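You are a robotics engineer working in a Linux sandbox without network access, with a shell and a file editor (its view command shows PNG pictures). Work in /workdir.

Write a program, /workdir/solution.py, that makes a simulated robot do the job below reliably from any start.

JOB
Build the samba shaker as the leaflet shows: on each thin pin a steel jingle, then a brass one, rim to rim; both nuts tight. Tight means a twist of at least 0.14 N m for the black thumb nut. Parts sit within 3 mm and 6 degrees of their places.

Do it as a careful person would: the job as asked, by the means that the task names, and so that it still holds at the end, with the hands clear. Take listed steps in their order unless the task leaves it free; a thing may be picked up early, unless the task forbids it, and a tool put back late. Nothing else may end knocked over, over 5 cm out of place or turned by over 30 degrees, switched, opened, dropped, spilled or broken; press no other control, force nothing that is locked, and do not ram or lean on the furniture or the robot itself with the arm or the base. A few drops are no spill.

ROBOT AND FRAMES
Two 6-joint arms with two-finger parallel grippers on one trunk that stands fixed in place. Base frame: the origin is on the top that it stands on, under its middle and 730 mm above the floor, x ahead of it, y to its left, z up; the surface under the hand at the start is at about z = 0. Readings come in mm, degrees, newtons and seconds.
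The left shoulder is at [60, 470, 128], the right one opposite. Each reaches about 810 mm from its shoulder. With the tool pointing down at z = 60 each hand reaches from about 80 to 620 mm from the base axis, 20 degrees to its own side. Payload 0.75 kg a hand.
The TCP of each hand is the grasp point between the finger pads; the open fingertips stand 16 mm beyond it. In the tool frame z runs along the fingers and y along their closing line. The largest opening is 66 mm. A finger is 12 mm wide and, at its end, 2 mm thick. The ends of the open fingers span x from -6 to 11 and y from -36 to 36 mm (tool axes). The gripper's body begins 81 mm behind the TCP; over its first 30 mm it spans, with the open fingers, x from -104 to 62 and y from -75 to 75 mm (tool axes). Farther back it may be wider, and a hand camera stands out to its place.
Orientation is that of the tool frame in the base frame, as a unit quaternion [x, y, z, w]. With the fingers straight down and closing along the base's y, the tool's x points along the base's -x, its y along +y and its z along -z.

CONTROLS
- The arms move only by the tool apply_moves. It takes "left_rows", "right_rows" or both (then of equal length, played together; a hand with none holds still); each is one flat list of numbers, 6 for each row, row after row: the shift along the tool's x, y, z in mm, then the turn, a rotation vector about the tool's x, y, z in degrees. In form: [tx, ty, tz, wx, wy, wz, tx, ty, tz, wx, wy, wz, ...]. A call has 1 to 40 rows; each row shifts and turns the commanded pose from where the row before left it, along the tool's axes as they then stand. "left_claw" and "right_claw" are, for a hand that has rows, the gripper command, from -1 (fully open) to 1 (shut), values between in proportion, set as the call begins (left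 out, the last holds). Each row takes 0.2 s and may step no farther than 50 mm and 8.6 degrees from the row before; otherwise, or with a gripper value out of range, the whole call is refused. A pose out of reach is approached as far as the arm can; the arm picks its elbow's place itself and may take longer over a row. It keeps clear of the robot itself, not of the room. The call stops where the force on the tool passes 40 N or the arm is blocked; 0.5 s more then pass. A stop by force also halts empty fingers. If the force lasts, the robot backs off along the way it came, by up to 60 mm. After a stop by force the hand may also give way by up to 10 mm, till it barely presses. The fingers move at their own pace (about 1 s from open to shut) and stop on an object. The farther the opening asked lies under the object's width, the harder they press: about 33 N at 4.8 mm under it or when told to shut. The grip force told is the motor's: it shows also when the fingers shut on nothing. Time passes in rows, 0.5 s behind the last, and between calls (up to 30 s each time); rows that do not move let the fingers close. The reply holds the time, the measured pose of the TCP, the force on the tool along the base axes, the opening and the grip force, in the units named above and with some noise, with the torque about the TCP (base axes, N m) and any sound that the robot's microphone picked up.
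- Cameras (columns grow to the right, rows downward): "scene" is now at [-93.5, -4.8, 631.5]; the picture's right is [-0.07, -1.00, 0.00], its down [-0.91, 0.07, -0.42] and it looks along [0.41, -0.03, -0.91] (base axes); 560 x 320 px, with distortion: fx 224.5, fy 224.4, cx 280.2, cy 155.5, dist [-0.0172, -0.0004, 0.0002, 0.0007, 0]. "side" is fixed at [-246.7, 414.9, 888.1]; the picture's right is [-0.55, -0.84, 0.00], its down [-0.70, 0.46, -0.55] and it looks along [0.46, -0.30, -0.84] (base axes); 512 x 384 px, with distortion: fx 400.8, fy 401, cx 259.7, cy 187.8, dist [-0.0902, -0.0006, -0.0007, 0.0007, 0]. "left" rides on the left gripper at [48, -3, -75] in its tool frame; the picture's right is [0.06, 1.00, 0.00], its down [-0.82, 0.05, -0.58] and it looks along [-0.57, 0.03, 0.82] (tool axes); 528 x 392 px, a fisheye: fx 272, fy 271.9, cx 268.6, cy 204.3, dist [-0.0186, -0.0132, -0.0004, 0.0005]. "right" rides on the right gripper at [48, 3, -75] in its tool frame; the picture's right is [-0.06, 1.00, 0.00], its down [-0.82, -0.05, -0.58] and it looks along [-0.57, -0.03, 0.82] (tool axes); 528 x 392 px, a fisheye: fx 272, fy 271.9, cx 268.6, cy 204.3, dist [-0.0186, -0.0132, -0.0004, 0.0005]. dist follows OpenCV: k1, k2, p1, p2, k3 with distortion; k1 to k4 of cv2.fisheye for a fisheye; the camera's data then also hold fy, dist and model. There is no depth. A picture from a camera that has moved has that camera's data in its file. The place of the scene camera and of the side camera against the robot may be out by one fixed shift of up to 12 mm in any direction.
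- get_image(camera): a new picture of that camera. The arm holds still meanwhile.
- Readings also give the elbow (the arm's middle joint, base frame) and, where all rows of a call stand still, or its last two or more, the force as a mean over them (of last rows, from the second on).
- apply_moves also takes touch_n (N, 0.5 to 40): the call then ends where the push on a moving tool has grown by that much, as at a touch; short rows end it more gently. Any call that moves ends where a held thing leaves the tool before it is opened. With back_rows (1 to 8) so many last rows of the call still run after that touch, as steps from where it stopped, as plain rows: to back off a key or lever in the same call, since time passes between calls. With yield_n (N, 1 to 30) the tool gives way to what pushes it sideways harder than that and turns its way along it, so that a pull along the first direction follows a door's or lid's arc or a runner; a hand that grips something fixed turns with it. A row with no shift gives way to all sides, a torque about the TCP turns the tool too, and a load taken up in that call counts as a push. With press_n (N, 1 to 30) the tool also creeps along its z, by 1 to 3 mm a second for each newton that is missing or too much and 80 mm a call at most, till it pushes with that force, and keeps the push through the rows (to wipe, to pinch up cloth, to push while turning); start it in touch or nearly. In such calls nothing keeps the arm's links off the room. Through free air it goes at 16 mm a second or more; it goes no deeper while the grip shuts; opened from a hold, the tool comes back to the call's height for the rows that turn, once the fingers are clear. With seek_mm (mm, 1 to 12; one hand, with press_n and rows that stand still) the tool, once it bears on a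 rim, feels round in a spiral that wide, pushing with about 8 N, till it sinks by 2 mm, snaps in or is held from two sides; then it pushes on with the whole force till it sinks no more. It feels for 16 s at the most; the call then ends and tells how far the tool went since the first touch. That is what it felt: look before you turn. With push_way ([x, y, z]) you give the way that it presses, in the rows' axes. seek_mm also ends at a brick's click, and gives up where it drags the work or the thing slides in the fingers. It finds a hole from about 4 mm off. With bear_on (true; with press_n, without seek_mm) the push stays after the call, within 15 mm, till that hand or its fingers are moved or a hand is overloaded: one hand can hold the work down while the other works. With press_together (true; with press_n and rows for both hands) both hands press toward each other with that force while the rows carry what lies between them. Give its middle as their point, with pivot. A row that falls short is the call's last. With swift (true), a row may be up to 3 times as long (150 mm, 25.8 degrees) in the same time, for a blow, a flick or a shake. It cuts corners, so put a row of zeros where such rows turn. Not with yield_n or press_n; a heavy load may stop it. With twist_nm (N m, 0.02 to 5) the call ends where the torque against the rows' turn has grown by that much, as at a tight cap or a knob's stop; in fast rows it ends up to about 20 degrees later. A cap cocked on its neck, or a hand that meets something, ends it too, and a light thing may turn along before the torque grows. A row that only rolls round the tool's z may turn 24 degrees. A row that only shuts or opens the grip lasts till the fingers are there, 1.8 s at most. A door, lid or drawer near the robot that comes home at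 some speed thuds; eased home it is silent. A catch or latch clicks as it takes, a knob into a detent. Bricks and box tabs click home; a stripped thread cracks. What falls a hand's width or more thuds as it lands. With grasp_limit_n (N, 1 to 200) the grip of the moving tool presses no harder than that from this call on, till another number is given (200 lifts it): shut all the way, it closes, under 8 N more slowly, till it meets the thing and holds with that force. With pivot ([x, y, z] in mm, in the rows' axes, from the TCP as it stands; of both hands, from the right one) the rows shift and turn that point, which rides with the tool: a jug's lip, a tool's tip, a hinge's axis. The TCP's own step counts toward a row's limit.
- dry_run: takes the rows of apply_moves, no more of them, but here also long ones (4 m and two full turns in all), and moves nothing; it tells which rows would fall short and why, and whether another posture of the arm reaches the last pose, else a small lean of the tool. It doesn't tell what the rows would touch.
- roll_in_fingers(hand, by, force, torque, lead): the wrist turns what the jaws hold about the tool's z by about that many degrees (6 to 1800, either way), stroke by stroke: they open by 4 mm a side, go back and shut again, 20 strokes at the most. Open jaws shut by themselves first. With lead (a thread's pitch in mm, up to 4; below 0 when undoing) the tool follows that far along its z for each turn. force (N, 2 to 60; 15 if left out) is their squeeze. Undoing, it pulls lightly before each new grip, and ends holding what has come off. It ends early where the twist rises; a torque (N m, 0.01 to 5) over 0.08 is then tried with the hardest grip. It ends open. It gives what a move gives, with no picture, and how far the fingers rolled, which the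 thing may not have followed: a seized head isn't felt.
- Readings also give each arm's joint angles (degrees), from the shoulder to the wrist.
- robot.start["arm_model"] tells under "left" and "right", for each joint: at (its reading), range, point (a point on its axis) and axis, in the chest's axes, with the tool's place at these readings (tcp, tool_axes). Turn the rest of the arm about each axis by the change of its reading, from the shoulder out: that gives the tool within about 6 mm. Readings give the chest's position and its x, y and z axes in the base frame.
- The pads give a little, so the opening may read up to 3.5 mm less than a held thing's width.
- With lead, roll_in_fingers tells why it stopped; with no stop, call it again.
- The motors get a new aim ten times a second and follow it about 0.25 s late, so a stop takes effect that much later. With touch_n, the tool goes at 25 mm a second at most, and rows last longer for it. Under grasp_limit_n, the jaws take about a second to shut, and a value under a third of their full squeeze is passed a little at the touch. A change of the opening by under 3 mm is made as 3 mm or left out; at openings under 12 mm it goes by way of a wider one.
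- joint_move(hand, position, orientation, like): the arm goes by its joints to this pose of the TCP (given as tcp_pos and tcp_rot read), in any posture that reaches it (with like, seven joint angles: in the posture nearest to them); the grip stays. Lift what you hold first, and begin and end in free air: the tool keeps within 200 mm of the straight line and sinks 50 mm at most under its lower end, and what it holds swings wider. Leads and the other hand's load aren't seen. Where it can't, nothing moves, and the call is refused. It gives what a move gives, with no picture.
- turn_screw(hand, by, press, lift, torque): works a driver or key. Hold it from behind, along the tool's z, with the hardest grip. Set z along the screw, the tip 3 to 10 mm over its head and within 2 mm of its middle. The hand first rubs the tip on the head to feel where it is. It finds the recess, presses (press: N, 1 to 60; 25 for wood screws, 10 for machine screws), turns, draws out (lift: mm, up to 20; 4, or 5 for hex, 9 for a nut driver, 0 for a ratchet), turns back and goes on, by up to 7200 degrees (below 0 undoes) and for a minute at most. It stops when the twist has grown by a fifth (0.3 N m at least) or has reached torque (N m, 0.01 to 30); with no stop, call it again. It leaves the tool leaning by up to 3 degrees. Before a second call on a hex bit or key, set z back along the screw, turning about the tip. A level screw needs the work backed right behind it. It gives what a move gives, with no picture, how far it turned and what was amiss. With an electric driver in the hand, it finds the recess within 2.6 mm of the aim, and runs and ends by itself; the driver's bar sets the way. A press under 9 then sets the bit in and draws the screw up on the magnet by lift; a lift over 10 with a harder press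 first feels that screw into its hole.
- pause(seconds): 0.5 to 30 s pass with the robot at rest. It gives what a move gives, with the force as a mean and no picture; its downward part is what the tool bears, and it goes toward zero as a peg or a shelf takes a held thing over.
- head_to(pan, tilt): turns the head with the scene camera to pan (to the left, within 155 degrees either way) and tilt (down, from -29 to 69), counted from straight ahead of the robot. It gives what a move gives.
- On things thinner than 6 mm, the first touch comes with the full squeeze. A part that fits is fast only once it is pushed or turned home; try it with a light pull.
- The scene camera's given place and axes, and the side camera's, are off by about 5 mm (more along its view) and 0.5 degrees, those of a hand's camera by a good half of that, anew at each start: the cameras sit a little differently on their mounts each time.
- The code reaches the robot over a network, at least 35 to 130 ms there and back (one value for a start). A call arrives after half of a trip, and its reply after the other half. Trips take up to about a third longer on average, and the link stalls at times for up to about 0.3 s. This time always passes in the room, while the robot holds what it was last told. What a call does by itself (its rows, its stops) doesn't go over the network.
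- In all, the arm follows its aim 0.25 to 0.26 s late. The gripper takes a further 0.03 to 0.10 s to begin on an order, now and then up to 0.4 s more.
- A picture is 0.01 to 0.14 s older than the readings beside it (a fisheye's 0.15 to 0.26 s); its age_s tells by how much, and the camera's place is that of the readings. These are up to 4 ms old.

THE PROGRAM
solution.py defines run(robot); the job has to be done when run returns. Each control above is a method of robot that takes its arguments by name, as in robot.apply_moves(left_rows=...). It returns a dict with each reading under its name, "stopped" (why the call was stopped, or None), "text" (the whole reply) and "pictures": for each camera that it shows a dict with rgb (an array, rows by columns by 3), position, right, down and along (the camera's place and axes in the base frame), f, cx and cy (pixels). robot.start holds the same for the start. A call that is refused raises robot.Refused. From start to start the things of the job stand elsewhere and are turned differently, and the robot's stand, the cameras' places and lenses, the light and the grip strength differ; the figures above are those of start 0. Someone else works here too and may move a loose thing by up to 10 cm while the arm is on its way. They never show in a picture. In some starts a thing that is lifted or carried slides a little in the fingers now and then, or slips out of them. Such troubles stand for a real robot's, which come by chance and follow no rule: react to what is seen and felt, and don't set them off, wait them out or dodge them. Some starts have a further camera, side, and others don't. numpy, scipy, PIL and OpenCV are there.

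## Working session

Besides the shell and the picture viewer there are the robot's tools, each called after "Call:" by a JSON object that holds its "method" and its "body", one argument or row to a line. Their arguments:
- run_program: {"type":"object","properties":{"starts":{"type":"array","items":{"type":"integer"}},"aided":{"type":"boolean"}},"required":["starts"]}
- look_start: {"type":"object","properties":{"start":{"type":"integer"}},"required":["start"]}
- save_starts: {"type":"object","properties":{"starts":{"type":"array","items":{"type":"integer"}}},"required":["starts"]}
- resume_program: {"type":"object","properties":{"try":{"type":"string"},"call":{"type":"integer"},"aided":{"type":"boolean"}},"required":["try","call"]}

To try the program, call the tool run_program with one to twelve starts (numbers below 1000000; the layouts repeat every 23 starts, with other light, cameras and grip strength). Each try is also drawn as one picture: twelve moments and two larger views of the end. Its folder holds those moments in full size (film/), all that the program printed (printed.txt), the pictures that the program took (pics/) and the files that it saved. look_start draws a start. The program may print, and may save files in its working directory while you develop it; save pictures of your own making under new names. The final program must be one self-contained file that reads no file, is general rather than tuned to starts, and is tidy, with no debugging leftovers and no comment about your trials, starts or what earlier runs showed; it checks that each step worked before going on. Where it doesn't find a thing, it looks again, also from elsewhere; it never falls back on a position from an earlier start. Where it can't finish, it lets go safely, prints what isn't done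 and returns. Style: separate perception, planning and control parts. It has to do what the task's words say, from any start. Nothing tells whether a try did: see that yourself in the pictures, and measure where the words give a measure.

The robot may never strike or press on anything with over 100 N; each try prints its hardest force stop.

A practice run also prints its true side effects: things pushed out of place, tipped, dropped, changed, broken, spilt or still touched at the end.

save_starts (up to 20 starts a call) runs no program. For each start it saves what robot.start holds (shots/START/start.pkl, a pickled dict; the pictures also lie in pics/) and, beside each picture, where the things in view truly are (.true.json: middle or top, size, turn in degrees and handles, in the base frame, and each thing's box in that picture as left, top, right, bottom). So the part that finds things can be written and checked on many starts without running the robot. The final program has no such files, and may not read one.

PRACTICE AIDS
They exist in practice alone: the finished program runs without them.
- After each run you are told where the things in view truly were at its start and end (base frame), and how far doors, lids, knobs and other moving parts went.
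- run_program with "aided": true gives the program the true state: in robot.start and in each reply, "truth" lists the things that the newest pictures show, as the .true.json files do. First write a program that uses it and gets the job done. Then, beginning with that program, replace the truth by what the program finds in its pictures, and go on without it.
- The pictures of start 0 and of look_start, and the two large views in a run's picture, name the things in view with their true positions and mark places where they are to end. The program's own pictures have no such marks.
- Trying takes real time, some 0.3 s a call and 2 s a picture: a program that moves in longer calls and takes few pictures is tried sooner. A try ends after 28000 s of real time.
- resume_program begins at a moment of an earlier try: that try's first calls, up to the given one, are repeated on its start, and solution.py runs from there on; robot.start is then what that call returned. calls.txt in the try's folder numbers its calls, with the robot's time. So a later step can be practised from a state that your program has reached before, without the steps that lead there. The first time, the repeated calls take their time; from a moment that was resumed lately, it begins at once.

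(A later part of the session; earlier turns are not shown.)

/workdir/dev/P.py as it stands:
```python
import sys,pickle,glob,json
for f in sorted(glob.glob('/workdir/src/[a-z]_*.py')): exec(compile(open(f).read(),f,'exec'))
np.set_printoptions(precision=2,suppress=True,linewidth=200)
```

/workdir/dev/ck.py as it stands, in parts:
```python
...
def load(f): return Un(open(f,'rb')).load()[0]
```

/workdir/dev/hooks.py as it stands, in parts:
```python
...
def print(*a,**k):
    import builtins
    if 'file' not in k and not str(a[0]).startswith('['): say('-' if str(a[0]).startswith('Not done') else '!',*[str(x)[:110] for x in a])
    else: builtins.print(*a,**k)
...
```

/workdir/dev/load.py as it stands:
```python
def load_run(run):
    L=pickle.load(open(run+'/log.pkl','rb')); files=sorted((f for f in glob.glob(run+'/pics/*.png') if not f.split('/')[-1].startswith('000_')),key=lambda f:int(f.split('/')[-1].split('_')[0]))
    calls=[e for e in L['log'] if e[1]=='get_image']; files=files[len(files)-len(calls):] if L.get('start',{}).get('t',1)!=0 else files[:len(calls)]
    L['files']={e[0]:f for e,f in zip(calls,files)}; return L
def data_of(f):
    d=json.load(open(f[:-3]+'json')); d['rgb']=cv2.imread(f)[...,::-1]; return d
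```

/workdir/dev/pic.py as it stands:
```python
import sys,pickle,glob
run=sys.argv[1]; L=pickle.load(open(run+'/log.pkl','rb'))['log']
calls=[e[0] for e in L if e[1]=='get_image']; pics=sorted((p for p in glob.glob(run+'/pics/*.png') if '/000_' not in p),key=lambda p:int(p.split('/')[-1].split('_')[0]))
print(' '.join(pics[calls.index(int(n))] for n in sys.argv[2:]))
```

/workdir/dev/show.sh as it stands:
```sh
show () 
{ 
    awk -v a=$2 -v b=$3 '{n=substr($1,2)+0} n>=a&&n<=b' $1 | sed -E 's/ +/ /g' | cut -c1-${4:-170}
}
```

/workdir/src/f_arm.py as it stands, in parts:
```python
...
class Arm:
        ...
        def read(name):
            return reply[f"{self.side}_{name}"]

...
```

Call:
{"method": "run_program", "body": {
  "starts": [0,3,8,9,10,12],
  "aided": true
}}

```text
start 0: the program ran to its end; ended at 2121 s after 1362 calls; force stops 0; side effects: none; picture: runs/026_start0/film.png
truly, at the start (base frame, mm): green shaker frame middle [161.0, 28.0, 32.0], turned -89.0 degrees; steel jingle middle [250.0, 341.0, 28.0], turned -82.0 degrees; steel jingle middle [328.0, 352.0, 28.0], turned -82.0 degrees; steel jingle middle [262.0, 264.0, 28.0], turned -82.0 degrees; steel jingle middle [339.0, 275.0, 28.0], turned -82.0 degrees; brass jingle middle [232.0, -213.0, 23.0], turned -89.0 degrees; brass jingle middle [310.0, -211.0, 23.0], turned -89.0 degrees; brass jingle middle [234.0, -291.0, 23.0], turned -89.0 degrees; brass jingle middle [312.0, -289.0, 23.0], turned -89.0 degrees; red spacer middle [97.0, 279.0, 15.0], turned -53.0 degrees; red spacer middle [340.0, 80.0, 15.0], turned 118.0 degrees; red spacer middle [294.0, -365.0, 15.0], turned 46.0 degrees; yellow top rail middle [286.0, 45.0, 5.0], turned -86.0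 degrees; black thumb nut middle [163.0, -361.0, 10.0], turned -109.0 degrees; black thumb nut middle [70.0, 40.0, 10.0], turned -79.0 degrees; shaker leaflet middle [495.0, -55.0, 133.0], turned -92.0 degrees
truly, at the end (base frame, mm): green shaker frame middle [148.0, 30.0, 32.0], turned -90.0 degrees; steel jingle middle [148.0, -66.0, 16.0], turned -52.0 degrees; steel jingle middle [148.0, -10.0, 16.0], turned 164.0 degrees; steel jingle middle [148.0, 70.0, 16.0], turned -163.0 degrees; steel jingle middle [149.0, 125.0, 16.0], turned -134.0 degrees; brass jingle middle [148.0, -65.0, 23.0], turned -143.0 degrees; brass jingle middle [149.0, 125.0, 23.0], turned -44.0 degrees; brass jingle middle [149.0, -11.0, 23.0], turned -30.0 degrees; brass jingle middle [148.0, 71.0, 23.0], turned -147.0 degrees; red spacer middle [148.0, 31.0, 27.0], turned -127.0 degrees; red spacer middle [148.0, 165.0, 27.0], turned 103.0 degrees; red spacer middle [148.0, -105.0, 27.0], turned 103.0 degrees; yellow top rail middle [149.0, 29.0, 47.0], turned -90.0 degrees; black thumb nut middle [148.0, -105.0, 61.0], turned -112.0 degrees; black thumb nut middle [473.0, 397.0, 10.0], turned 152.0 degrees; tube rattle middle [535.0, 600.0, 70.0], turned -90.0 degrees
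89.4]
[119] ! Trying again: DROP steel jingle at [333.8 288.   86.8]
[182] ! Trying again: DROP steel jingle at [249.7 211.5  86.9]
[285] ! Trying again: DROP brass jingle at [ 231.5 -244.6   91.1]
[377] ! Trying again: DROP brass jingle at [170.8 -71.4  86.9]
[478] ! Trying again: DROP brass jingle at [ 307.9 -114.5   89.2]
[582] ! Trying again: DROP spacer at [123.8 141.6  82.9]
[616] ! Trying again: stopped in row 3 (left hand): the held thing left the tool; the commanded pose is now the measur
[735] ! Trying again: DROP spacer at [ 289.8 -266.8   84.1]
[887] ! Trying again: DROP rail at [201.2  28.5  85.6]
[964] ! Trying again: DROP thumb nut at [ 153.8 -116.5   83.6]
[1294] ! Trying again: DROP thumb nut at [ 98.5 218.2 148.3]
[1336] ! Trying again: the left arm doesn't reach that far
[1337] ! Trying again: the left arm doesn't reach that far
[1338] ! Trying again: the left arm doesn't reach that far
[1339] ! Trying again: the left arm doesn't reach that far
[1340] ! Trying again: the left arm doesn't reach that far
[1341] ! Trying again: the left arm doesn't reach that far
[1342] ! Trying again: the left arm doesn't reach that far
[1343] ! Trying again: the left arm doesn't reach that far
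[1344] ! Trying again: the left arm doesn't reach that far
[1345] ! Trying again: the left arm doesn't reach that far
[1346] ! Trying again: the left arm doesn't reach that far
[1347] ! Trying again: the left arm doesn't reach that far
[1348] ! Trying again: the left arm doesn't reach that far
[1348] ! Giving up: the thumb nut at +135 mm along the frame could not be fitted
[1349] ! Trying again: the left arm doesn't reach that far
[1350] ! Trying again: the left arm doesn't reach that far
[1351] ! Trying again: the left arm doesn't reach that far
[1352] ! Trying again: the left arm doesn't reach that far
[1353] ! Trying again: the left arm doesn't reach that far
[1354] ! Trying again: the left arm doesn't reach that far
[1355] ! Trying again: the left arm doesn't reach that far
[1356] ! Trying again: the left arm doesn't reach that far
[1357] ! Trying again: the left arm doesn't reach that far
[1358] ! Trying again: the left arm doesn't reach that far
[1359] ! Trying again: the left arm doesn't reach that far
[1360] ! Trying again: the left arm doesn't reach that far
[1361] ! Trying again: the left arm doesn't reach that far
[1362] ! Trying again: the left arm doesn't reach that far
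[1362] ! The hands could not be withdrawn
[1362] END robot t 2121 real 2259 cpu 262

start 3: the program ran to its end; ended at 2446 s after 1497 calls; force stops 0; side effects: none; picture: runs/026_start3/film.png
truly, at the start (base frame, mm): green shaker frame middle [265.0, 0.0, 32.0], turned -90.0 degrees; steel jingle middle [354.0, 312.0, 28.0], turned -99.0 degrees; steel jingle middle [431.0, 299.0, 28.0], turned -99.0 degrees; steel jingle middle [342.0, 235.0, 28.0], turned -99.0 degrees; steel jingle middle [419.0, 222.0, 28.0], turned -99.0 degrees; brass jingle middle [328.0, -175.0, 23.0], turned -88.0 degrees; brass jingle middle [406.0, -173.0, 23.0], turned -88.0 degrees; brass jingle middle [331.0, -253.0, 23.0], turned -88.0 degrees; brass jingle middle [409.0, -250.0, 23.0], turned -88.0 degrees; red spacer middle [386.0, 115.0, 15.0], turned -44.0 degrees; red spacer middle [250.0, 322.0, 15.0], turned -93.0 degrees; red spacer middle [560.0, -232.0, 15.0], turned 54.0 degrees; yellow top rail middle [131.0, -57.0, 5.0], turned 99.0 degrees; black thumb nut middle [186.0, -297.0, 10.0], turned 80.0 degrees; black thumb nut middle [423.0, -331.0, 10.0], turned -39.0 degrees; jingle peg board middle [369.0, -213.0, 16.0], turned -88.0 degrees
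truly, at the end (base frame, mm): green shaker frame middle [266.0, 2.0, 32.0], turned -91.0 degrees; steel jingle middle [264.0, -93.0, 16.0], turned 2.0 degrees; steel jingle middle [267.0, 43.0, 16.0], turned -152.0 degrees; steel jingle middle [266.0, -37.0, 16.0], turned -173.0 degrees; steel jingle middle [269.0, 98.0, 16.0], turned -149.0 degrees; brass jingle middle [265.0, -37.0, 23.0], turned -2.0 degrees; brass jingle middle [267.0, 97.0, 23.0], turned -47.0 degrees; brass jingle middle [264.0, -92.0, 23.0], turned 171.0 degrees; brass jingle middle [267.0, 41.0, 23.0], turned -109.0 degrees; red spacer middle [269.0, 138.0, 27.0], turned -29.0 degrees; red spacer middle [267.0, 2.0, 27.0], turned -108.0 degrees; red spacer middle [263.0, -133.0, 27.0], turned 55.0 degrees; yellow top rail middle [266.0, 1.0, 46.0], turned 88.0 degrees; black thumb nut middle [262.0, -133.0, 61.0], turned -106.0 degrees; black thumb nut middle [269.0, 137.0, 61.0], turned -20.0 degrees; tube rattle middle [635.0, 600.0, 70.0], turned -90.0 degrees
[49] ! Trying again: DROP steel jingle at [383.6 196.4  85. ]
[157] ! Trying again: DROP steel jingle at [343.2 149.4  87.8]
[220] ! Trying again: DROP steel jingle at [394.8 201.   88.6]
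[340] ! Trying again: DROP brass jingle at [ 302.6 -152.6   85.5]
[364] ! Trying again: the brass jingle is not where it was
[437] ! Trying again: DROP brass jingle at [260.4 -30.2  84. ]
[463] ! Trying again: the right arm has fallen short of its aim
[557] ! Trying again: DROP brass jingle at [ 392.1 -125.    89.2]
[654] ! Trying again: DROP spacer at [292.3 159.7  86.1]
[764] ! Trying again: DROP spacer at [ 365.2 -125.3   86. ]
[835] ! Trying again: DROP spacer at [278.1 127.6  86.1]
[859] ! Trying again: the spacer is not where it was
[968] ! Trying again: DROP rail at [214.9   6.3  83. ]
[1000] ! Trying again: the frame is not where it was
[1041] ! Trying again: DROP thumb nut at [ 202.  -257.9   83.8]
[1277] ! Trying again: DROP thumb nut at [279.1 129.2  87.4]
[1497] END robot t 2446 real 2936 cpu 321

start 8: the program ran to its end; ended at 1230 s after 813 calls; force stops 0; side effects: none; picture: runs/026_start8/film.png
truly, at the start (base frame, mm): green shaker frame middle [240.0, -123.0, 32.0], turned -86.0 degrees; steel jingle middle [346.0, 163.0, 28.0], turned -77.0 degrees; steel jingle middle [422.0, 180.0, 28.0], turned -77.0 degrees; steel jingle middle [363.0, 86.0, 28.0], turned -77.0 degrees; steel jingle middle [439.0, 103.0, 28.0], turned -77.0 degrees; brass jingle middle [337.0, -325.0, 23.0], turned -92.0 degrees; brass jingle middle [415.0, -328.0, 23.0], turned -92.0 degrees; brass jingle middle [334.0, -403.0, 23.0], turned -92.0 degrees; brass jingle middle [412.0, -406.0, 23.0], turned -92.0 degrees; red spacer middle [210.0, 227.0, 15.0], turned -166.0 degrees; red spacer middle [587.0, 141.0, 15.0], turned -88.0 degrees; red spacer middle [287.0, -472.0, 15.0], turned 10.0 degrees; yellow top rail middle [60.0,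 -203.0, 5.0], turned -87.0 degrees; black thumb nut middle [351.0, -533.0, 10.0], turned 157.0 degrees; black thumb nut middle [357.0, -471.0, 10.0], turned 120.0 degrees; jingle peg board middle [393.0, 133.0, 16.0], turned -77.0 degrees
truly, at the end (base frame, mm): green shaker frame middle [241.0, -123.0, 32.0], turned -86.0 degrees; steel jingle middle [249.0, -219.0, 16.0], turned -41.0 degrees; brass jingle middle [243.0, -163.0, 23.0], turned -56.0 degrees; brass jingle middle [233.0, -27.0, 23.0], turned -53.0 degrees; brass jingle middle [247.0, -217.0, 23.0], turned -56.0 degrees; brass jingle middle [238.0, -82.0, 23.0], turned -40.0 degrees; red spacer middle [250.0, -257.0, 27.0], turned -67.0 degrees; red spacer middle [590.0, 12.0, 10.0], turned -142.0 degrees; red spacer middle [240.0, -124.0, 27.0], turned -165.0 degrees; yellow top rail middle [60.0, -203.0, 5.0], turned -87.0 degrees; black thumb nut middle [351.0, -533.0, 10.0], turned 157.0 degrees; black thumb nut middle [357.0, -471.0, 10.0], turned 120.0 degrees; jingle peg board middle [370.0, -367.0, 16.0], turned -93.0 degrees
[87] ! Trying again: DROP steel jingle at [298.7  96.7  88.1]
[367] ! Trying again: DROP spacer at [ 305.8 -217.    81.6]
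[471] ! Trying again: the spacer is not where it was
[538] ! Trying again: DROP spacer at [152.4  42.1  82.5]
[654] ! Trying again: DROP spacer at [536.4  86.2  87.7]
[810] ! Giving up: no spacer is to be seen
[813] END robot t 1230 real 1041 cpu 163

start 9: the program ran to its end; ended at 1712 s after 910 calls; force stops 0; side effects: none; picture: runs/026_start9/film.png
truly, at the start (base frame, mm): green shaker frame middle [265.0, -100.0, 32.0], turned -90.0 degrees; steel jingle middle [345.0, 240.0, 28.0], turned -98.0 degrees; steel jingle middle [423.0, 229.0, 28.0], turned -98.0 degrees; steel jingle middle [335.0, 163.0, 28.0], turned -98.0 degrees; steel jingle middle [412.0, 152.0, 28.0], turned -98.0 degrees; brass jingle middle [395.0, -347.0, 23.0], turned -115.0 degrees; brass jingle middle [466.0, -380.0, 23.0], turned -115.0 degrees; brass jingle middle [362.0, -418.0, 23.0], turned -115.0 degrees; brass jingle middle [433.0, -451.0, 23.0], turned -115.0 degrees; red spacer middle [188.0, 232.0, 15.0], turned -15.0 degrees; red spacer middle [182.0, -86.0, 15.0], turned -123.0 degrees; red spacer middle [223.0, -253.0, 15.0], turned 16.0 degrees; yellow top rail middle [395.0, -119.0, 5.0], turned -94.0 degrees; black thumb nut middle [192.0, -326.0, 10.0], turned 46.0 degrees; black thumb nut middle [159.0, -232.0, 10.0], turned -21.0 degrees; jingle peg board middle [379.0, 196.0, 16.0], turned -98.0 degrees
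truly, at the end (base frame, mm): green shaker frame middle [265.0, -100.0, 32.0], turned -90.0 degrees; steel jingle middle [264.0, -196.0, 16.0], turned -126.0 degrees; steel jingle middle [265.0, -61.0, 16.0], turned -111.0 degrees; steel jingle middle [265.0, -141.0, 16.0], turned 4.0 degrees; steel jingle middle [260.0, -12.0, 34.0], turned -44.0 degrees; brass jingle middle [395.0, -347.0, 23.0], turned -115.0 degrees; brass jingle middle [466.0, -380.0, 23.0], turned -115.0 degrees; brass jingle middle [362.0, -418.0, 23.0], turned -115.0 degrees; brass jingle middle [433.0, -451.0, 23.0], turned -115.0 degrees; red spacer middle [188.0, 232.0, 15.0], turned -15.0 degrees; red spacer middle [182.0, -86.0, 15.0], turned -123.0 degrees; red spacer middle [223.0, -253.0, 15.0], turned 16.0 degrees; yellow top rail middle [395.0, -119.0, 5.0], turned -94.0 degrees; black thumb nut middle [192.0, -326.0, 10.0], turned 46.0 degrees; black thumb nut middle [159.0, -232.0, 10.0], turned -21.0 degrees; jingle peg board middle [414.0, -399.0, 16.0], turned -115.0 degrees
[121] ! Trying again: DROP steel jingle at [306.2 -97.9  91.8]
[142] ! Trying again: the steel jingle is not where it was
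[244] ! Trying again: DROP steel jingle at [355.1  39.6  86.9]
[311] ! Trying again: DROP steel jingle at [259.3  -7.6  81.2]
[907] ! Giving up: no steel jingle is to be seen
[910] END robot t 1712 real 1262 cpu 207

start 10: the program ran to its end; ended at 2016 s after 1244 calls; force stops 0; side effects: none; picture: runs/026_start10/film.png
truly, at the start (base frame, mm): green shaker frame middle [222.0, 99.0, 32.0], turned 95.0 degrees; steel jingle middle [325.0, 270.0, 28.0], turned -89.0 degrees; steel jingle middle [403.0, 271.0, 28.0], turned -89.0 degrees; steel jingle middle [326.0, 192.0, 28.0], turned -89.0 degrees; steel jingle middle [404.0, 193.0, 28.0], turned -89.0 degrees; brass jingle middle [441.0, -272.0, 23.0], turned -84.0 degrees; brass jingle middle [519.0, -263.0, 23.0], turned -84.0 degrees; brass jingle middle [449.0, -349.0, 23.0], turned -84.0 degrees; brass jingle middle [527.0, -341.0, 23.0], turned -84.0 degrees; red spacer middle [357.0, 67.0, 15.0], turned -90.0 degrees; red spacer middle [105.0, -105.0, 15.0], turned 106.0 degrees; red spacer middle [297.0, -351.0, 15.0], turned -100.0 degrees; yellow top rail middle [339.0, -129.0, 5.0], turned -92.0 degrees; black thumb nut middle [240.0, -468.0, 10.0], turned 99.0 degrees; black thumb nut middle [434.0, -440.0, 10.0], turned -98.0 degrees; jingle peg board middle [364.0, 231.0, 16.0], turned -89.0 degrees
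truly, at the end (base frame, mm): green shaker frame middle [222.0, 100.0, 32.0], turned 94.0 degrees; steel jingle middle [229.0, 4.0, 16.0], turned -131.0 degrees; steel jingle middle [219.0, 141.0, 16.0], turned -77.0 degrees; steel jingle middle [226.0, 60.0, 16.0], turned -132.0 degrees; steel jingle middle [216.0, 195.0, 16.0], turned -130.0 degrees; brass jingle middle [226.0, 60.0, 23.0], turned -10.0 degrees; brass jingle middle [219.0, 140.0, 23.0], turned -41.0 degrees; brass jingle middle [230.0, 6.0, 23.0], turned -35.0 degrees; brass jingle middle [215.0, 193.0, 23.0], turned -7.0 degrees; red spacer middle [222.0, 100.0, 27.0], turned -93.0 degrees; red spacer middle [211.0, 235.0, 27.0], turned -55.0 degrees; red spacer middle [232.0, -35.0, 27.0], turned -31.0 degrees; yellow top rail middle [222.0, 101.0, 46.0], turned -86.0 degrees; black thumb nut middle [232.0, -35.0, 61.0], turned -153.0 degrees; black thumb nut middle [211.0, 235.0, 61.0], turned -79.0 degrees
[40] ! Trying again: the steel jingle is not where it was
[140] ! Trying again: DROP steel jingle at [336.4 203.4  86.3]
[243] ! Trying again: DROP brass jingle at [ 435.9 -245.7   90.3]
[348] ! Trying again: DROP brass jingle at [326.  -13.3  88.6]
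[370] ! Trying again: the brass jingle is not where it was
[570] ! Trying again: DROP spacer at [ 287.8 -113.7   86.8]
[643] ! Trying again: DROP spacer at [216.9 100.4  85.9]
[778] ! Trying again: DROP thumb nut at [ 325.5 -323.6   83.9]
[1007] ! Trying again: DROP thumb nut at [ 396.4 -250.6   85. ]
[1244] END robot t 2016 real 2540 cpu 242

start 12: the program ran to its end; ended at 2472 s after 1506 calls; force stops 0; side effects: none; picture: runs/026_start12/film.png
truly, at the start (base frame, mm): green shaker frame middle [315.0, 0.0, 32.0], turned -90.0 degrees; steel jingle middle [417.0, 321.0, 28.0], turned -84.0 degrees; steel jingle middle [495.0, 328.0, 28.0], turned -84.0 degrees; steel jingle middle [425.0, 243.0, 28.0], turned -84.0 degrees; steel jingle middle [503.0, 251.0, 28.0], turned -84.0 degrees; brass jingle middle [411.0, -249.0, 23.0], turned -81.0 degrees; brass jingle middle [488.0, -237.0, 23.0], turned -81.0 degrees; brass jingle middle [423.0, -326.0, 23.0], turned -81.0 degrees; brass jingle middle [500.0, -314.0, 23.0], turned -81.0 degrees; red spacer middle [173.0, 52.0, 15.0], turned -87.0 degrees; red spacer middle [268.0, 16.0, 15.0], turned 25.0 degrees; red spacer middle [201.0, -338.0, 15.0], turned -140.0 degrees; yellow top rail middle [409.0, 1.0, 5.0], turned -86.0 degrees; black thumb nut middle [392.0, -455.0, 10.0], turned -126.0 degrees; black thumb nut middle [591.0, -216.0, 10.0], turned 91.0 degrees; jingle peg board middle [460.0, 286.0, 16.0], turned -84.0 degrees
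truly, at the end (base frame, mm): green shaker frame middle [314.0, 1.0, 32.0], turned -90.0 degrees; steel jingle middle [315.0, -95.0, 16.0], turned -150.0 degrees; steel jingle middle [313.0, 41.0, 16.0], turned -150.0 degrees; steel jingle middle [314.0, -39.0, 16.0], turned -75.0 degrees; steel jingle middle [314.0, 94.0, 16.0], turned -165.0 degrees; brass jingle middle [314.0, -39.0, 23.0], turned -75.0 degrees; brass jingle middle [313.0, 95.0, 23.0], turned -58.0 degrees; brass jingle middle [314.0, -93.0, 23.0], turned 50.0 degrees; brass jingle middle [313.0, 40.0, 23.0], turned -45.0 degrees; red spacer middle [314.0, -135.0, 27.0], turned -83.0 degrees; red spacer middle [314.0, 136.0, 27.0], turned -38.0 degrees; red spacer middle [314.0, 0.0, 27.0], turned -24.0 degrees; yellow top rail middle [313.0, 0.0, 46.0], turned -90.0 degrees; black thumb nut middle [314.0, -134.0, 61.0], turned -65.0 degrees; black thumb nut middle [313.0, 136.0, 61.0], turned 66.0 degrees
[86] ! Trying again: DROP steel jingle at [389.7  67.5  85.9]
[188] ! Trying again: DROP steel jingle at [427.9 167.4  85.4]
[256] ! Trying again: DROP brass jingle at [ 407.4 -274.3   87.6]
[385] ! Trying again: DROP brass jingle at [386.   26.5  87.4]
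[550] ! Trying again: the brass jingle is not where it was
[649] ! Trying again: the spacer is not where it was
[674] ! Trying again: the right arm has fallen short of its aim
[683] ! Trying again: the right arm has fallen short of its aim
[692] ! Trying again: the right arm has fallen short of its aim
[701] ! Trying again: the right arm has fallen short of its aim
[710] ! Trying again: the right arm has fallen short of its aim
[719] ! Trying again: the right arm has fallen short of its aim
[728] ! Trying again: the right arm has fallen short of its aim
[750] ! Trying again: DROP spacer at [ 206.7 -288.    83.6]
[861] ! Trying again: DROP spacer at [219.9  20.2  84.9]
[1004] ! Trying again: DROP rail at [352.1   4.3  81.6]
[1072] ! Trying again: DROP thumb nut at [ 398.3 -362.8   84.6]
[1301] ! Trying again: DROP thumb nut at [428.6 -39.6  85.3]
[1506] END robot t 2472 real 2846 cpu 287
```

```bash
cd /workdir && . dev/show.sh; show runs/026_start0/log.txt 1255 1338 200 | grep -v "roll\|settle"; echo; show runs/026_start12/log.txt 640 750 190 | grep -v "settle"
```

```text
[1255] opening 0 -> 20.8
[1257] opening 33 -> 32.6
[1260] look right z 77 peg 1.00 | fra 0.97 [-1.4 -0.1 -0.6] | rai!!! 0.59 [0.9 2.8 0.9]
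[1261] opening 0 -> 20.5
[1268] snug 0.28 friction 0.05 level 52.0
[1269] opening 33 -> 32.6
[1272] opening 48 -> 47.4
[1276] look right z 95 fra 1.00 [ 2.9 2.2 -0.2] | rai 0.74 [-0.1 0.3 0.2]
[1276] inspect 0.71 [-0.7 0.4 -0.7]
[1276] PLAN t=1990 thumb nut at +135 mm along the frame cost 19.4 left tilt 19 from [67.3 41.3 0. ] head 165 195 to [144.4 165.9 57.4] 
[1281] look left z 101 rai 0.88 [ 0.5 -0.1 0. ]
[1281] measure thu 0.81 [0.3 0.2 0. ]
[1284] look left z 41 rai 1.00 [ 0.4 0.1 -0.1]
[1284] measure thu 0.86 [ 0.4 -0. -0.1]
[1287] opening 0 -> 20.8
[1290] look left z 111 hold 0.55/0.56 [ 4.9 0.1 23.7] tilt [-19.3 -0.3] rai 0.87 [ 0.1 -0.1 0. ]
[1293] SOUND ['heard: thud']
[1293] opening 66 -> 65.9
[1294] ! Trying again: DROP thumb nut at [ 98.5 218.2 148.3]
[1295] opening 30 -> 30.1
[1296] opening 38.1 -> 38.1
[1298] overview missing ['thumb nut']
[1299] overview missing ['thumb nut']
[1300] opening 66 -> 65.9
[1303] look left z 104 fra 0.63 [-0.3 0.2 -0.6] | rai 0.89 [0.4 0.4 0.2]
[1306] look left z 107 peg 1.00 | fra 1.00 [ 0.3 -0. -0.1]
[1309] look left z 105 peg 1.00 | fra 0.91 [-0.7 0.2 -0.1] | rai 0.66 [-0.2 0.1 0.2] | spa 0.92 [ 0.7 -0.1 0.3]
[1312] look left z 106 peg 0.93 | fra 0.96 [-0.7 -0.1 -0.5] | rai 0.73 [-0.3 0. 0. ] | spa 1.00 [ 0.4 -0.6 0.5]
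[1312] IDENT thumb nut True [ 39.4 222.3 10.9] lean 90 | 0.92@90 0.61@7 0.58@137 | truth [42, 221, 11] tilt 90 yaw 25
[1312] PLAN t=2055 thumb nut at +135 mm along the frame cost 17.0 left tilt -40 from [ 43.4 213.7 10.9] head 180 255 to [145.4 166.7 57.4] via [470. 400. 0.] lean 0
[1315] look left z 99 peg 0.97 | fra 0.90 [-0.6 -0.3 -0.2] | rai 0.63 [ 0. 0.2 -0.5] | spa 0.54 [ 0. -0.3 0.9] | spa!!! 0.15 [-0.9 -0.1 0. ] | spa 1.00 [ 0.3 -0.2 0.5]
[1315] measure thu 1.00 [-0.4 1.2 0.6]
[1318] look left z 42 peg 0.67 | fra 0.98 [-0.1 -0.6 -0.2] | rai 0.99 [ 0.6 0. -0.6] | spa 0.53 [-0.1 -0.1 0.5] | spa!!! 0.12 [-0.1 -0. 0. ]
[1318] measure thu 0.97 [ 0.2 -0.4 0.1]
[1325] opening 0 -> 20.5
[1328] look left z 105 hold 0.82/0.85 [-11.6 -0.6 23.5] tilt [42.8 2. ] peg 0.94 | fra 0.92 [-0.5 -0.2 -0.2] | rai 0.75 [-0.1 0.4 -0.2] | spa 0.95 [ 0.4 -0.2 0.5]
[1331] look left z 102 hold 0.90/0.97 [-10.9 -0.5 23.6] tilt [42.7 2. ] peg 0.68 
[1335] dip [-1.3 -1.2 0. ] rot [0.8 1.7 0.4] F [-3.8 -0.2 15.9]
[1336] opening 30 -> 30.4
[1336] ! Trying again: the left arm doesn't reach that far
[1337] opening 38.4 -> 38.4
[1337] ! Trying again: the left arm doesn't reach that far
[1338] opening 46.4 -> 45.8
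[1338] ! Trying again: the left arm doesn't reach that far

[642] look left z 104 peg 0.90 | peg 0.86 | rai 0.89 [-0.2 -0.1 0.3] | fra 0.94 [ 0.1 -0.3 0.1]
[642] inspect 0.77 [ 1.2 -0. -0.3]
[642] PLAN t=930 spacer at +0 mm along the frame cost 2.2 right tilt 0 from [ 197.2 -339.6 0. ] head 45 345 to [312. -1.6 12. ] 
[646] look right z 103 peg 1.00 | rai 1.00 [ 0.3 -0.6 0. ] | fra 0.97 [-0.2 -0.2 -0.1]
[646] measure spa 0.80 [-0.8 -0.1 -0.3]
[649] look right z 53 peg 1.00 | rai 0.93 [-0. -0.2 0.2] | fra 0.94 [-0.4 -0.3 -0.1]
[649] measure spa!!! 0.00 [0. 0. 0.]
[649] ! Trying again: the spacer is not where it was
[650] opening 41.8 -> 41.8
[653] overview missing ['spacer']
[654] overview missing ['spacer']
[655] opening 66 -> 65.8
[658] look right z 106 peg 0.97 
[661] look right z 106 peg 0.91 | rai 0.95 [ 0.2 -0.4 0.2] | fra 0.95 [-0.9 -0.1 -0.4]
[664] look right z 106 peg 0.93 | rai 0.99 [ 0.2 -0. 0.6] | fra 0.91 [ 0.2 -0.3 0. ]
[667] look right z 107 peg 0.98 
[667] IDENT spacer True [ 151. -364.2 15. ] lean 0 | 1.00@1 1.00@180 0.53@29 | truth [155, -362, 15] tilt 0 yaw -144
[667] PLAN t=976 spacer at +0 mm along the frame cost 10.8 right tilt 25 from [ 151. -364.2 0. ] head 345 345 to [311.7 -2. 12. ] 
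[670] look right z 102 
[670] measure spa 0.98 [-0.3 0.5 -0.3]
[673] look right z 56 
[673] measure spa 1.00 [-0.9 0.4 -0.8]
[674] REACH ["ut of reach, approached as far as the arm can: row 2 (row 2: the arm would meet the robot's body; short by 4.0 mm and 0.0 degrees)"]
[674] ! Trying again: the right arm has fallen short of its aim
[675] opening 41.8 -> 41.8
[679] overview missing []
[679] PLAN t=996 spacer at +0 mm along the frame cost 16.5 right tilt 25 from [ 150.7 -363.7 0. ] head 345 345 to [312. -2. 12.] 
[682] look right z 103 
[682] measure spa 1.00 [ 0.1 -0.2 -0.3]
[683] REACH ["ut of reach, approached as far as the arm can: row 2 (row 2: the arm would meet the robot's body; short by 6.0 mm and 0.0 degrees)"]
[683] ! Trying again: the right arm has fallen short of its aim
[684] opening 41.8 -> 41.8
[688] overview missing []
[688] PLAN t=1017 spacer at +0 mm along the frame cost 22.5 right tilt 25 from [ 150.7 -363.8 0. ] head 345 345 to [312. -2. 12.] 
[691] look right z 102 
[691] measure spa 1.00 [ 0. 0.2 -0.2]
[692] REACH ["ut of reach, approached as far as the arm can: row 2 (row 2: the arm would meet the robot's body; short by 7.0 mm and 0.0 degrees)"]
[692] ! Trying again: the right arm has fallen short of its aim
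[693] opening 41.8 -> 41.8
[697] overview missing []
[697] PLAN t=1038 spacer at +0 mm along the frame cost 28.5 right tilt 25 from [ 150.7 -363.7 0. ] head 345 345 to [312. -2. 12.] 
[700] look right z 102 
[700] measure spa 1.00 [ 0.1 -0.1 -0.3]
[701] REACH ["ut of reach, approached as far as the arm can: row 2 (row 2: the arm would meet the robot's body; short by 8.0 mm and 0.0 degrees)"]
[701] ! Trying again: the right arm has fallen short of its aim
[702] opening 41.8 -> 41.8
[706] overview missing []
[706] PLAN t=1060 spacer at +0 mm along the frame cost 34.5 right tilt 25 from [ 150.8 -363.7 0. ] head 345 345 to [312. -2. 12.] 
[709] look right z 102 
[709] measure spa 1.00 [-0.2 -0. -0.1]
[710] REACH ["ut of reach, approached as far as the arm can: row 2 (row 2: the arm would meet the robot's body; short by 6.0 mm and 0.0 degrees)"]
[710] ! Trying again: the right arm has fallen short of its aim
[711] opening 41.8 -> 41.8
[715] overview missing []
[715] PLAN t=1081 spacer at +0 mm along the frame cost 40.5 right tilt 25 from [ 150.7 -363.7 0. ] head 345 345 to [312. -1.9 12. ] 
[718] look right z 101 
[718] measure spa 1.00 [-0.2 0. -0.1]
[719] REACH ["ut of reach, approached as far as the arm can: row 2 (row 2: the arm would meet the robot's body; short by 9.0 mm and 0.0 degrees)"]
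[719] ! Trying again: the right arm has fallen short of its aim
[720] opening 41.8 -> 41.8
[724] overview missing []
[724] PLAN t=1103 spacer at +0 mm along the frame cost 46.5 right tilt 25 from [ 150.7 -363.7 0. ] head 345 345 to [312. -2. 12.] 
[727] look right z 102 
[727] measure spa 1.00 [-0.3 -0.1 -0.1]
[728] REACH ["ut of reach, approached as far as the arm can: row 2 (row 2: the arm would meet the robot's body; short by 6.0 mm and 0.0 degrees)"]
[728] ! Trying again: the right arm has fallen short of its aim
[729] opening 41.8 -> 41.8
[733] overview missing []
[733] PLAN t=1124 spacer at +0 mm along the frame cost 49.5 right tilt 0 from [ 150.7 -363.7 0. ] head 225 345 to [312. -2. 12.] 
[736] look right z 103 rai 0.98 [-0.1 0. 0.4] | fra 0.97 [-0.6 -0.8 -0.3]
[736] measure spa 0.82 [ 0.3 -0.3 -0.3]
[739] look right z 53 fra 0.98 [-0.1 -0.5 -0.3]
[739] measure spa 0.90 [ 0.4 -0.1 -0.7]
[743] opening 0 -> 13.9
[746] look right z 114 hold 1.00/1.00 [ 3.1 -0.1 30.4] tilt [1.4 0.2] rai 0.98 [0. 0. 0.4] | fra 0.96 [-0. -0.8 -0.2]
[749] opening 66 -> 65.5
[750] ! Trying again: DROP spacer at [ 206.7 -288. 83.6]
```

```bash
cd /workdir && . dev/show.sh; show runs/026_start8/log.txt 640 813 190 | grep -v "look \|settle"; echo; show runs/026_start9/log.txt 300 420 190 | grep -v "look \|settle"
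```

```text
[642] measure spa 1.00 [ 0.4 -0.4 -1.4]
[647] opening 0 -> 14.4
[653] opening 66 -> 65.9
[654] ! Trying again: DROP spacer at [536.4 86.2 87.7]
[655] opening 24 -> 24.1
[656] opening 32.1 -> 32.0
[658] overview missing ['spacer']
[659] overview missing ['spacer']
[660] opening 66 -> 66.1
[672] IDENT spacer False [536.4 86.2 87.7] lean 8 | | truth [590, 12, 10] tilt 90 yaw -142
[714] overview missing ['spacer']
[756] overview missing ['spacer']
[757] opening 66 -> 65.5
[769] IDENT spacer False [ 238.7 -123.4 0. ] lean 0 | | truth [240, -124, 27] tilt 0 yaw -165
[810] ! Giving up: no spacer is to be seen
[811] opening 66 -> 65.5
[813] overview missing ['spacer']
[813] - Not done: the spacer at +135 mm along the frame
[813] - Not done: the rail at +0 mm along the frame
[813] - Not done: the thumb nut at -135 mm along the frame
[813] - Not done: the thumb nut at +135 mm along the frame
[813] END robot t 1230 real 1041 cpu 163

[304] opening 0 -> 45.2
[310] opening 66 -> 66.0
[311] ! Trying again: DROP steel jingle at [259.3 -7.6 81.2]
[312] opening 54 -> 54.0
[313] opening 62.0 -> 62.0
[316] overview missing ['steel jingle']
[317] overview missing ['steel jingle']
[318] opening 66 -> 66.0
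[330] IDENT steel jingle False [259.3 -7.6 81.2] lean 10 | 0.42@107 0.40@75 0.20@128 | truth [260, -12, 34] tilt 81 yaw -44
[331] opening 66 -> 66.0
[344] IDENT steel jingle False [254.6 626.7 0. ] lean 10 | 0.10@124 0.09@126 0.09@91 | truth [260, -12, 34] tilt 81 yaw -44
[345] opening 66 -> 66.0
[357] IDENT steel jingle False [268. 664.7 0. ] lean 10 | 0.13@53 0.11@90 0.11@90 | truth [260, -12, 34] tilt 81 yaw -44
[358] opening 66 -> 66.0
[370] IDENT steel jingle False [207.8 618.6 0. ] lean 10 | 0.16@94 0.11@90 0.02@128 | truth [260, -12, 34] tilt 81 yaw -44
[372] opening 66 -> 66.0
[386] IDENT steel jingle False [ -23.8 -120.9 0. ] lean 10 | 0.12@79 0.12@15 0.10@168 | truth [265, -141, 16] tilt 0 yaw 4
[387] opening 66 -> 66.0
[400] IDENT steel jingle False [ 3.4 -594.6 0. ] lean 10 | 0.05@42 0.04@138 0.02@91 | truth [264, -196, 16] tilt 0 yaw -126
[408] opening 66 -> 66.0
```

```bash
cd /workdir && python3 - <<'E'
import pickle,numpy as np,cv2,subprocess
np.set_printoptions(precision=1,suppress=True,linewidth=200)
exec(open('src/a_geom.py').read())
L=pickle.load(open('runs/026_start0/log.pkl','rb'))
for n,name,kw,r in L['log']:
    if n in (1331,1333,1335,1336): print(n,r['left_joint angles'],r['left_tcp_pos'])
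print(L['start']['arm_model']['left']['range'])
L=pickle.load(open('runs/026_start9/log.pkl','rb'))
I=[i for i in L['ident'] if i['n']==330][0]
ps=subprocess.check_output(['python3','dev/pic.py','runs/026_start9']+[str(v) for v in I['views']]).decode().split()
ims=[]
for p in ps:
    im=cv2.imread(p); ims.append(cv2.resize(im[40:300,130:410],None,fx=1.4,fy=1.4,interpolation=cv2.INTER_CUBIC))
cv2.imwrite('view/m1.png',np.hstack(ims))
E
```

```text
Traceback (most recent call last):
  File "<stdin>", line 6, in <module>
KeyError: 'left_joint angles'
```

View /workdir/view/m1.png

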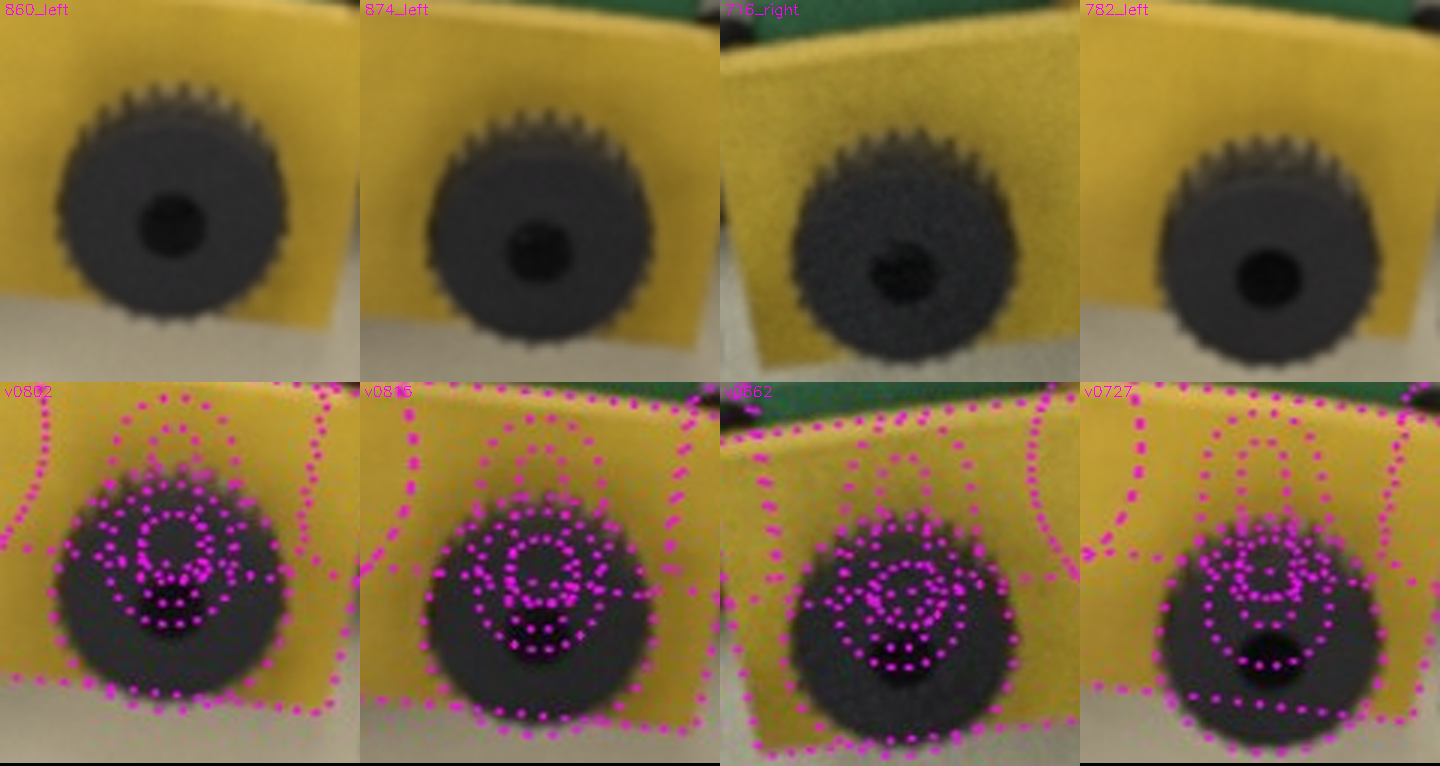

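```bash
cd /workdir && python3 - <<'E'
import pickle,numpy as np,cv2,subprocess
np.set_printoptions(precision=1,suppress=True,linewidth=200)
exec(open('src/a_geom.py').read())
L=pickle.load(open('runs/026_start0/log.pkl','rb'))
for n,name,kw,r in L['log']:
    if 1329<=n<=1336 and 'left_joint angles' in r: print(n,r['left_joint angles'],r['left_tcp_pos'])
print(L['start']['arm_model']['left']['range'])
L=pickle.load(open('runs/026_start9/log.pkl','rb'))
I=[i for i in L['ident'] if i['n']==330][0]
ps=subprocess.check_output(['python3','dev/pic.py','runs/026_start9']+[str(v) for v in I['views']]).decode().split()
ims=[]
for p in ps:
    im=cv2.imread(p); ims.append(cv2.resize(im[40:300,130:410],None,fx=1.3,fy=1.3,interpolation=cv2.INTER_CUBIC))
cv2.imwrite('view/m1.png',np.hstack(ims))
E
```

```text
1329 [11.1, 48.3, 0.0, 49.0, -3.0, 125.5, -5.7] [479.5, 396.7, 98.6]
1330 [11.1, 48.3, 0.0, 48.9, -3.0, 125.5, -5.8] [479.6, 396.6, 98.8]
1332 [11.1, 52.4, 0.0, 54.6, -1.7, 114.3, -5.2] [482.1, 392.8, 26.4]
1333 [11.1, 53.3, 0.0, 54.4, -1.7, 115.0, -5.2] [479.7, 393.1, 21.5]
1334 [11.1, 53.6, 0.0, 54.1, -1.7, 115.4, -5.2] [479.4, 393.2, 21.3]
1335 [11.1, 53.8, 0.0, 53.7, -1.7, 115.8, -5.2] [479.4, 393.2, 21.1]
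1336 [11.1, 55.0, 0.0, 53.7, -1.7, 115.3, -5.1] [478.5, 393.7, 11.4]
[[-175.0, 175.0], [-104.0, 70.0], [0.0, 0.0], [2.0, 178.0], [-175.0, 175.0], [-105.0, 126.0], [-175.0, 175.0]]
```

View /workdir/view/m1.png

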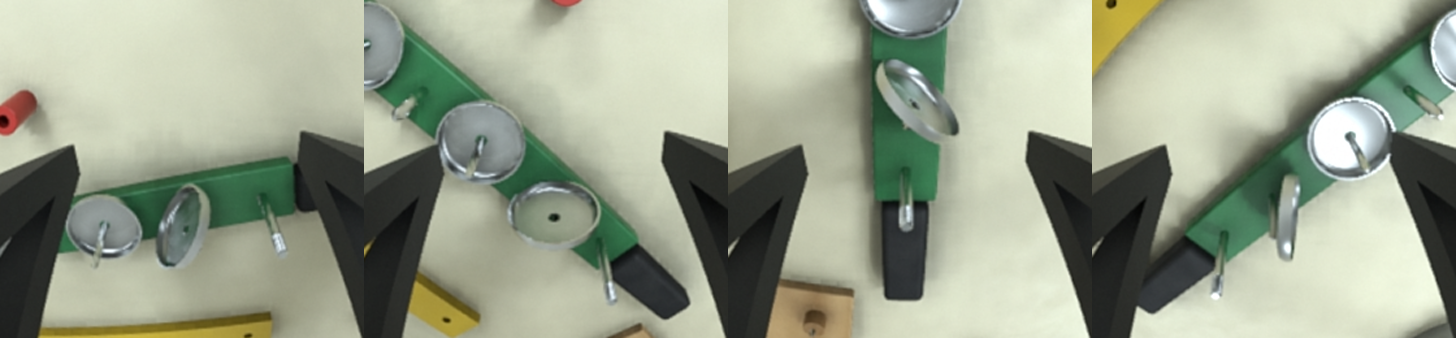

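```bash
cd /workdir && cat dev/ident.py; cat dev/ck.py dev/t8.py | head -50
```

```text
exec(open('dev/P.py').read()); exec(open('dev/load.py').read())
import time
self_fits=[]; _i=Fit.__init__
def _j(s,*a,**k): _i(s,*a,**k); self_fits.append((s.support,s))
Fit.__init__=_j
KN={k.name:k for k in (FRAME,RAIL,BOARD,STEEL,BRASS,SPACER,NUT,LEAFLET)}
def cases(run):
    L=load_run(run); last=None
    for e in L['ident']:
        t=[x for x in L['log'] if x[0]==e['views'][-1]][0][3].get('truth') or []; t=t['things'] if isinstance(t,dict) else t
        t=[x for x in t if e['kind'] in x['name']]; t=min(t,key=lambda x:np.linalg.norm(x['centre'][:2]-e['spot'][:2,3]),default=None)
        if t and np.linalg.norm(t['centre'][:2]-e['spot'][:2,3])>45: t=None
        key=(e['kind'],t and tuple(np.round(t['centre'])),None if t else tuple((e['spot'][:2,3]/30).round()))
        yield L,e,t,key
def scene(L,e):
    W=World(); W.everything=[]; W.frame.known=False
    for name,p,onf in e['things']:
        k=KN[name]; t={FRAME:W.frame,LEAFLET:W.leaflet}.get(k) or Thing(W.estimate,k); t.lay(p); W.everything.append(t)
    views=[View(Picture(data_of(L['files'][n]),e['table']),(lambda c=c:c),[],[(s,(lambda t=t:t)) for s in finger_shapes(65.5,True)]) for n,c,t in zip(e['views'],e['cameras'],e['tools'])]
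    part=Thing(W.estimate,KN[e['kind']]); part.lose(e['spot']); return W,views,part
if __name__=='__main__':
  for run in sys.argv[2:]:
    seen={}
    for L,e,t,key in cases(run):
        seen[key]=seen.get(key,0)+1
        if seen[key]>(2 if t and t['tilt']==54 else 1) or sys.argv[1] not in e['kind']+'*': continue
        W,views,part=scene(L,e); self_fits.clear(); t0=time.time()
        r=W.identify(views,part,e['spot'],Room(W.things)); mid=place(part.pose,UP*part.kind.height/2)
        fits=sorted(self_fits,key=lambda e:-e[0]); shown=[]
        for m,f in fits:
            if all(angle_between(f.pose[:3,2],g.pose[:3,2])>20 for _,g in shown): shown.append((m,f))
        print(run[-3:],e['n'],e['kind'][:5],r,(mid-t['centre']).round(0) if t and r else '','lean %.0f/%s'%(angle_between(part.pose[:3,2],UP),t and int(t['tilt'])),'|',' '.join('%.2f/%.2f@%.0f'%(m,f.support,angle_between(f.pose[:3,2],UP)) for m,f in shown[:3]),'%.0fs'%(time.time()-t0),flush=True)
import os; os.makedirs('/tmp/ck',exist_ok=True)
exec(open('dev/P.py').read()); os.chdir('/tmp/ck'); exec(open('/workdir/dev/hooks.py').read()); os.chdir('/workdir')
class R: n=0; t=0
REC=R(); LOG=sys.stdout
def load(f): return Un(open(f,'rb')).load()[0]
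exec(open('dev/ck.py').read())
def go(f,where=None,kind=None):
    job=load(f); seat=[s for s in job.seats if not s.done][0]
    if where is not None:
        p=[t for t in job.world.parts if t.kind is kind and t.parent is not job.world.frame][0]; p.lose(where); p.lay(where,True); p.failed_grasps=[]
    t0=time.time()
    try:
        tr,p=job.plan(seat); g=grasp_pose(p.kind,p.pose,tr.take_heading,tr.tilt,p.floor)
        print('opening',tr.opening,'gap',job.bench.room(p).clearance(place(g,hand_points(tr.opening))),'tool',g[:3,3],g[:3,2]*10,'%.0fs'%(time.time()-t0))
    except Unfinished as e: print(e,'%.0fs'%(time.time()-t0))
go('runs/024_start3/ck1106.pkl',flat_pose(209,-5,np.radians(81)),RAIL)
go('runs/024_start9/ck600.pkl')
A=leaning(np.radians(65),np.pi/2)
for A in (A,leaning(np.radians(245),np.pi/2),leaning(np.radians(155),np.pi/2),np.eye(3),leaning(0,np.pi)):
    mid=np.array([121.7,-353.2,11 if abs(A[2,2])<.5 else 9.5]); go('runs/024_start10/ck2021.pkl',pose(mid-A@UP*9.5,A),NUT)
```

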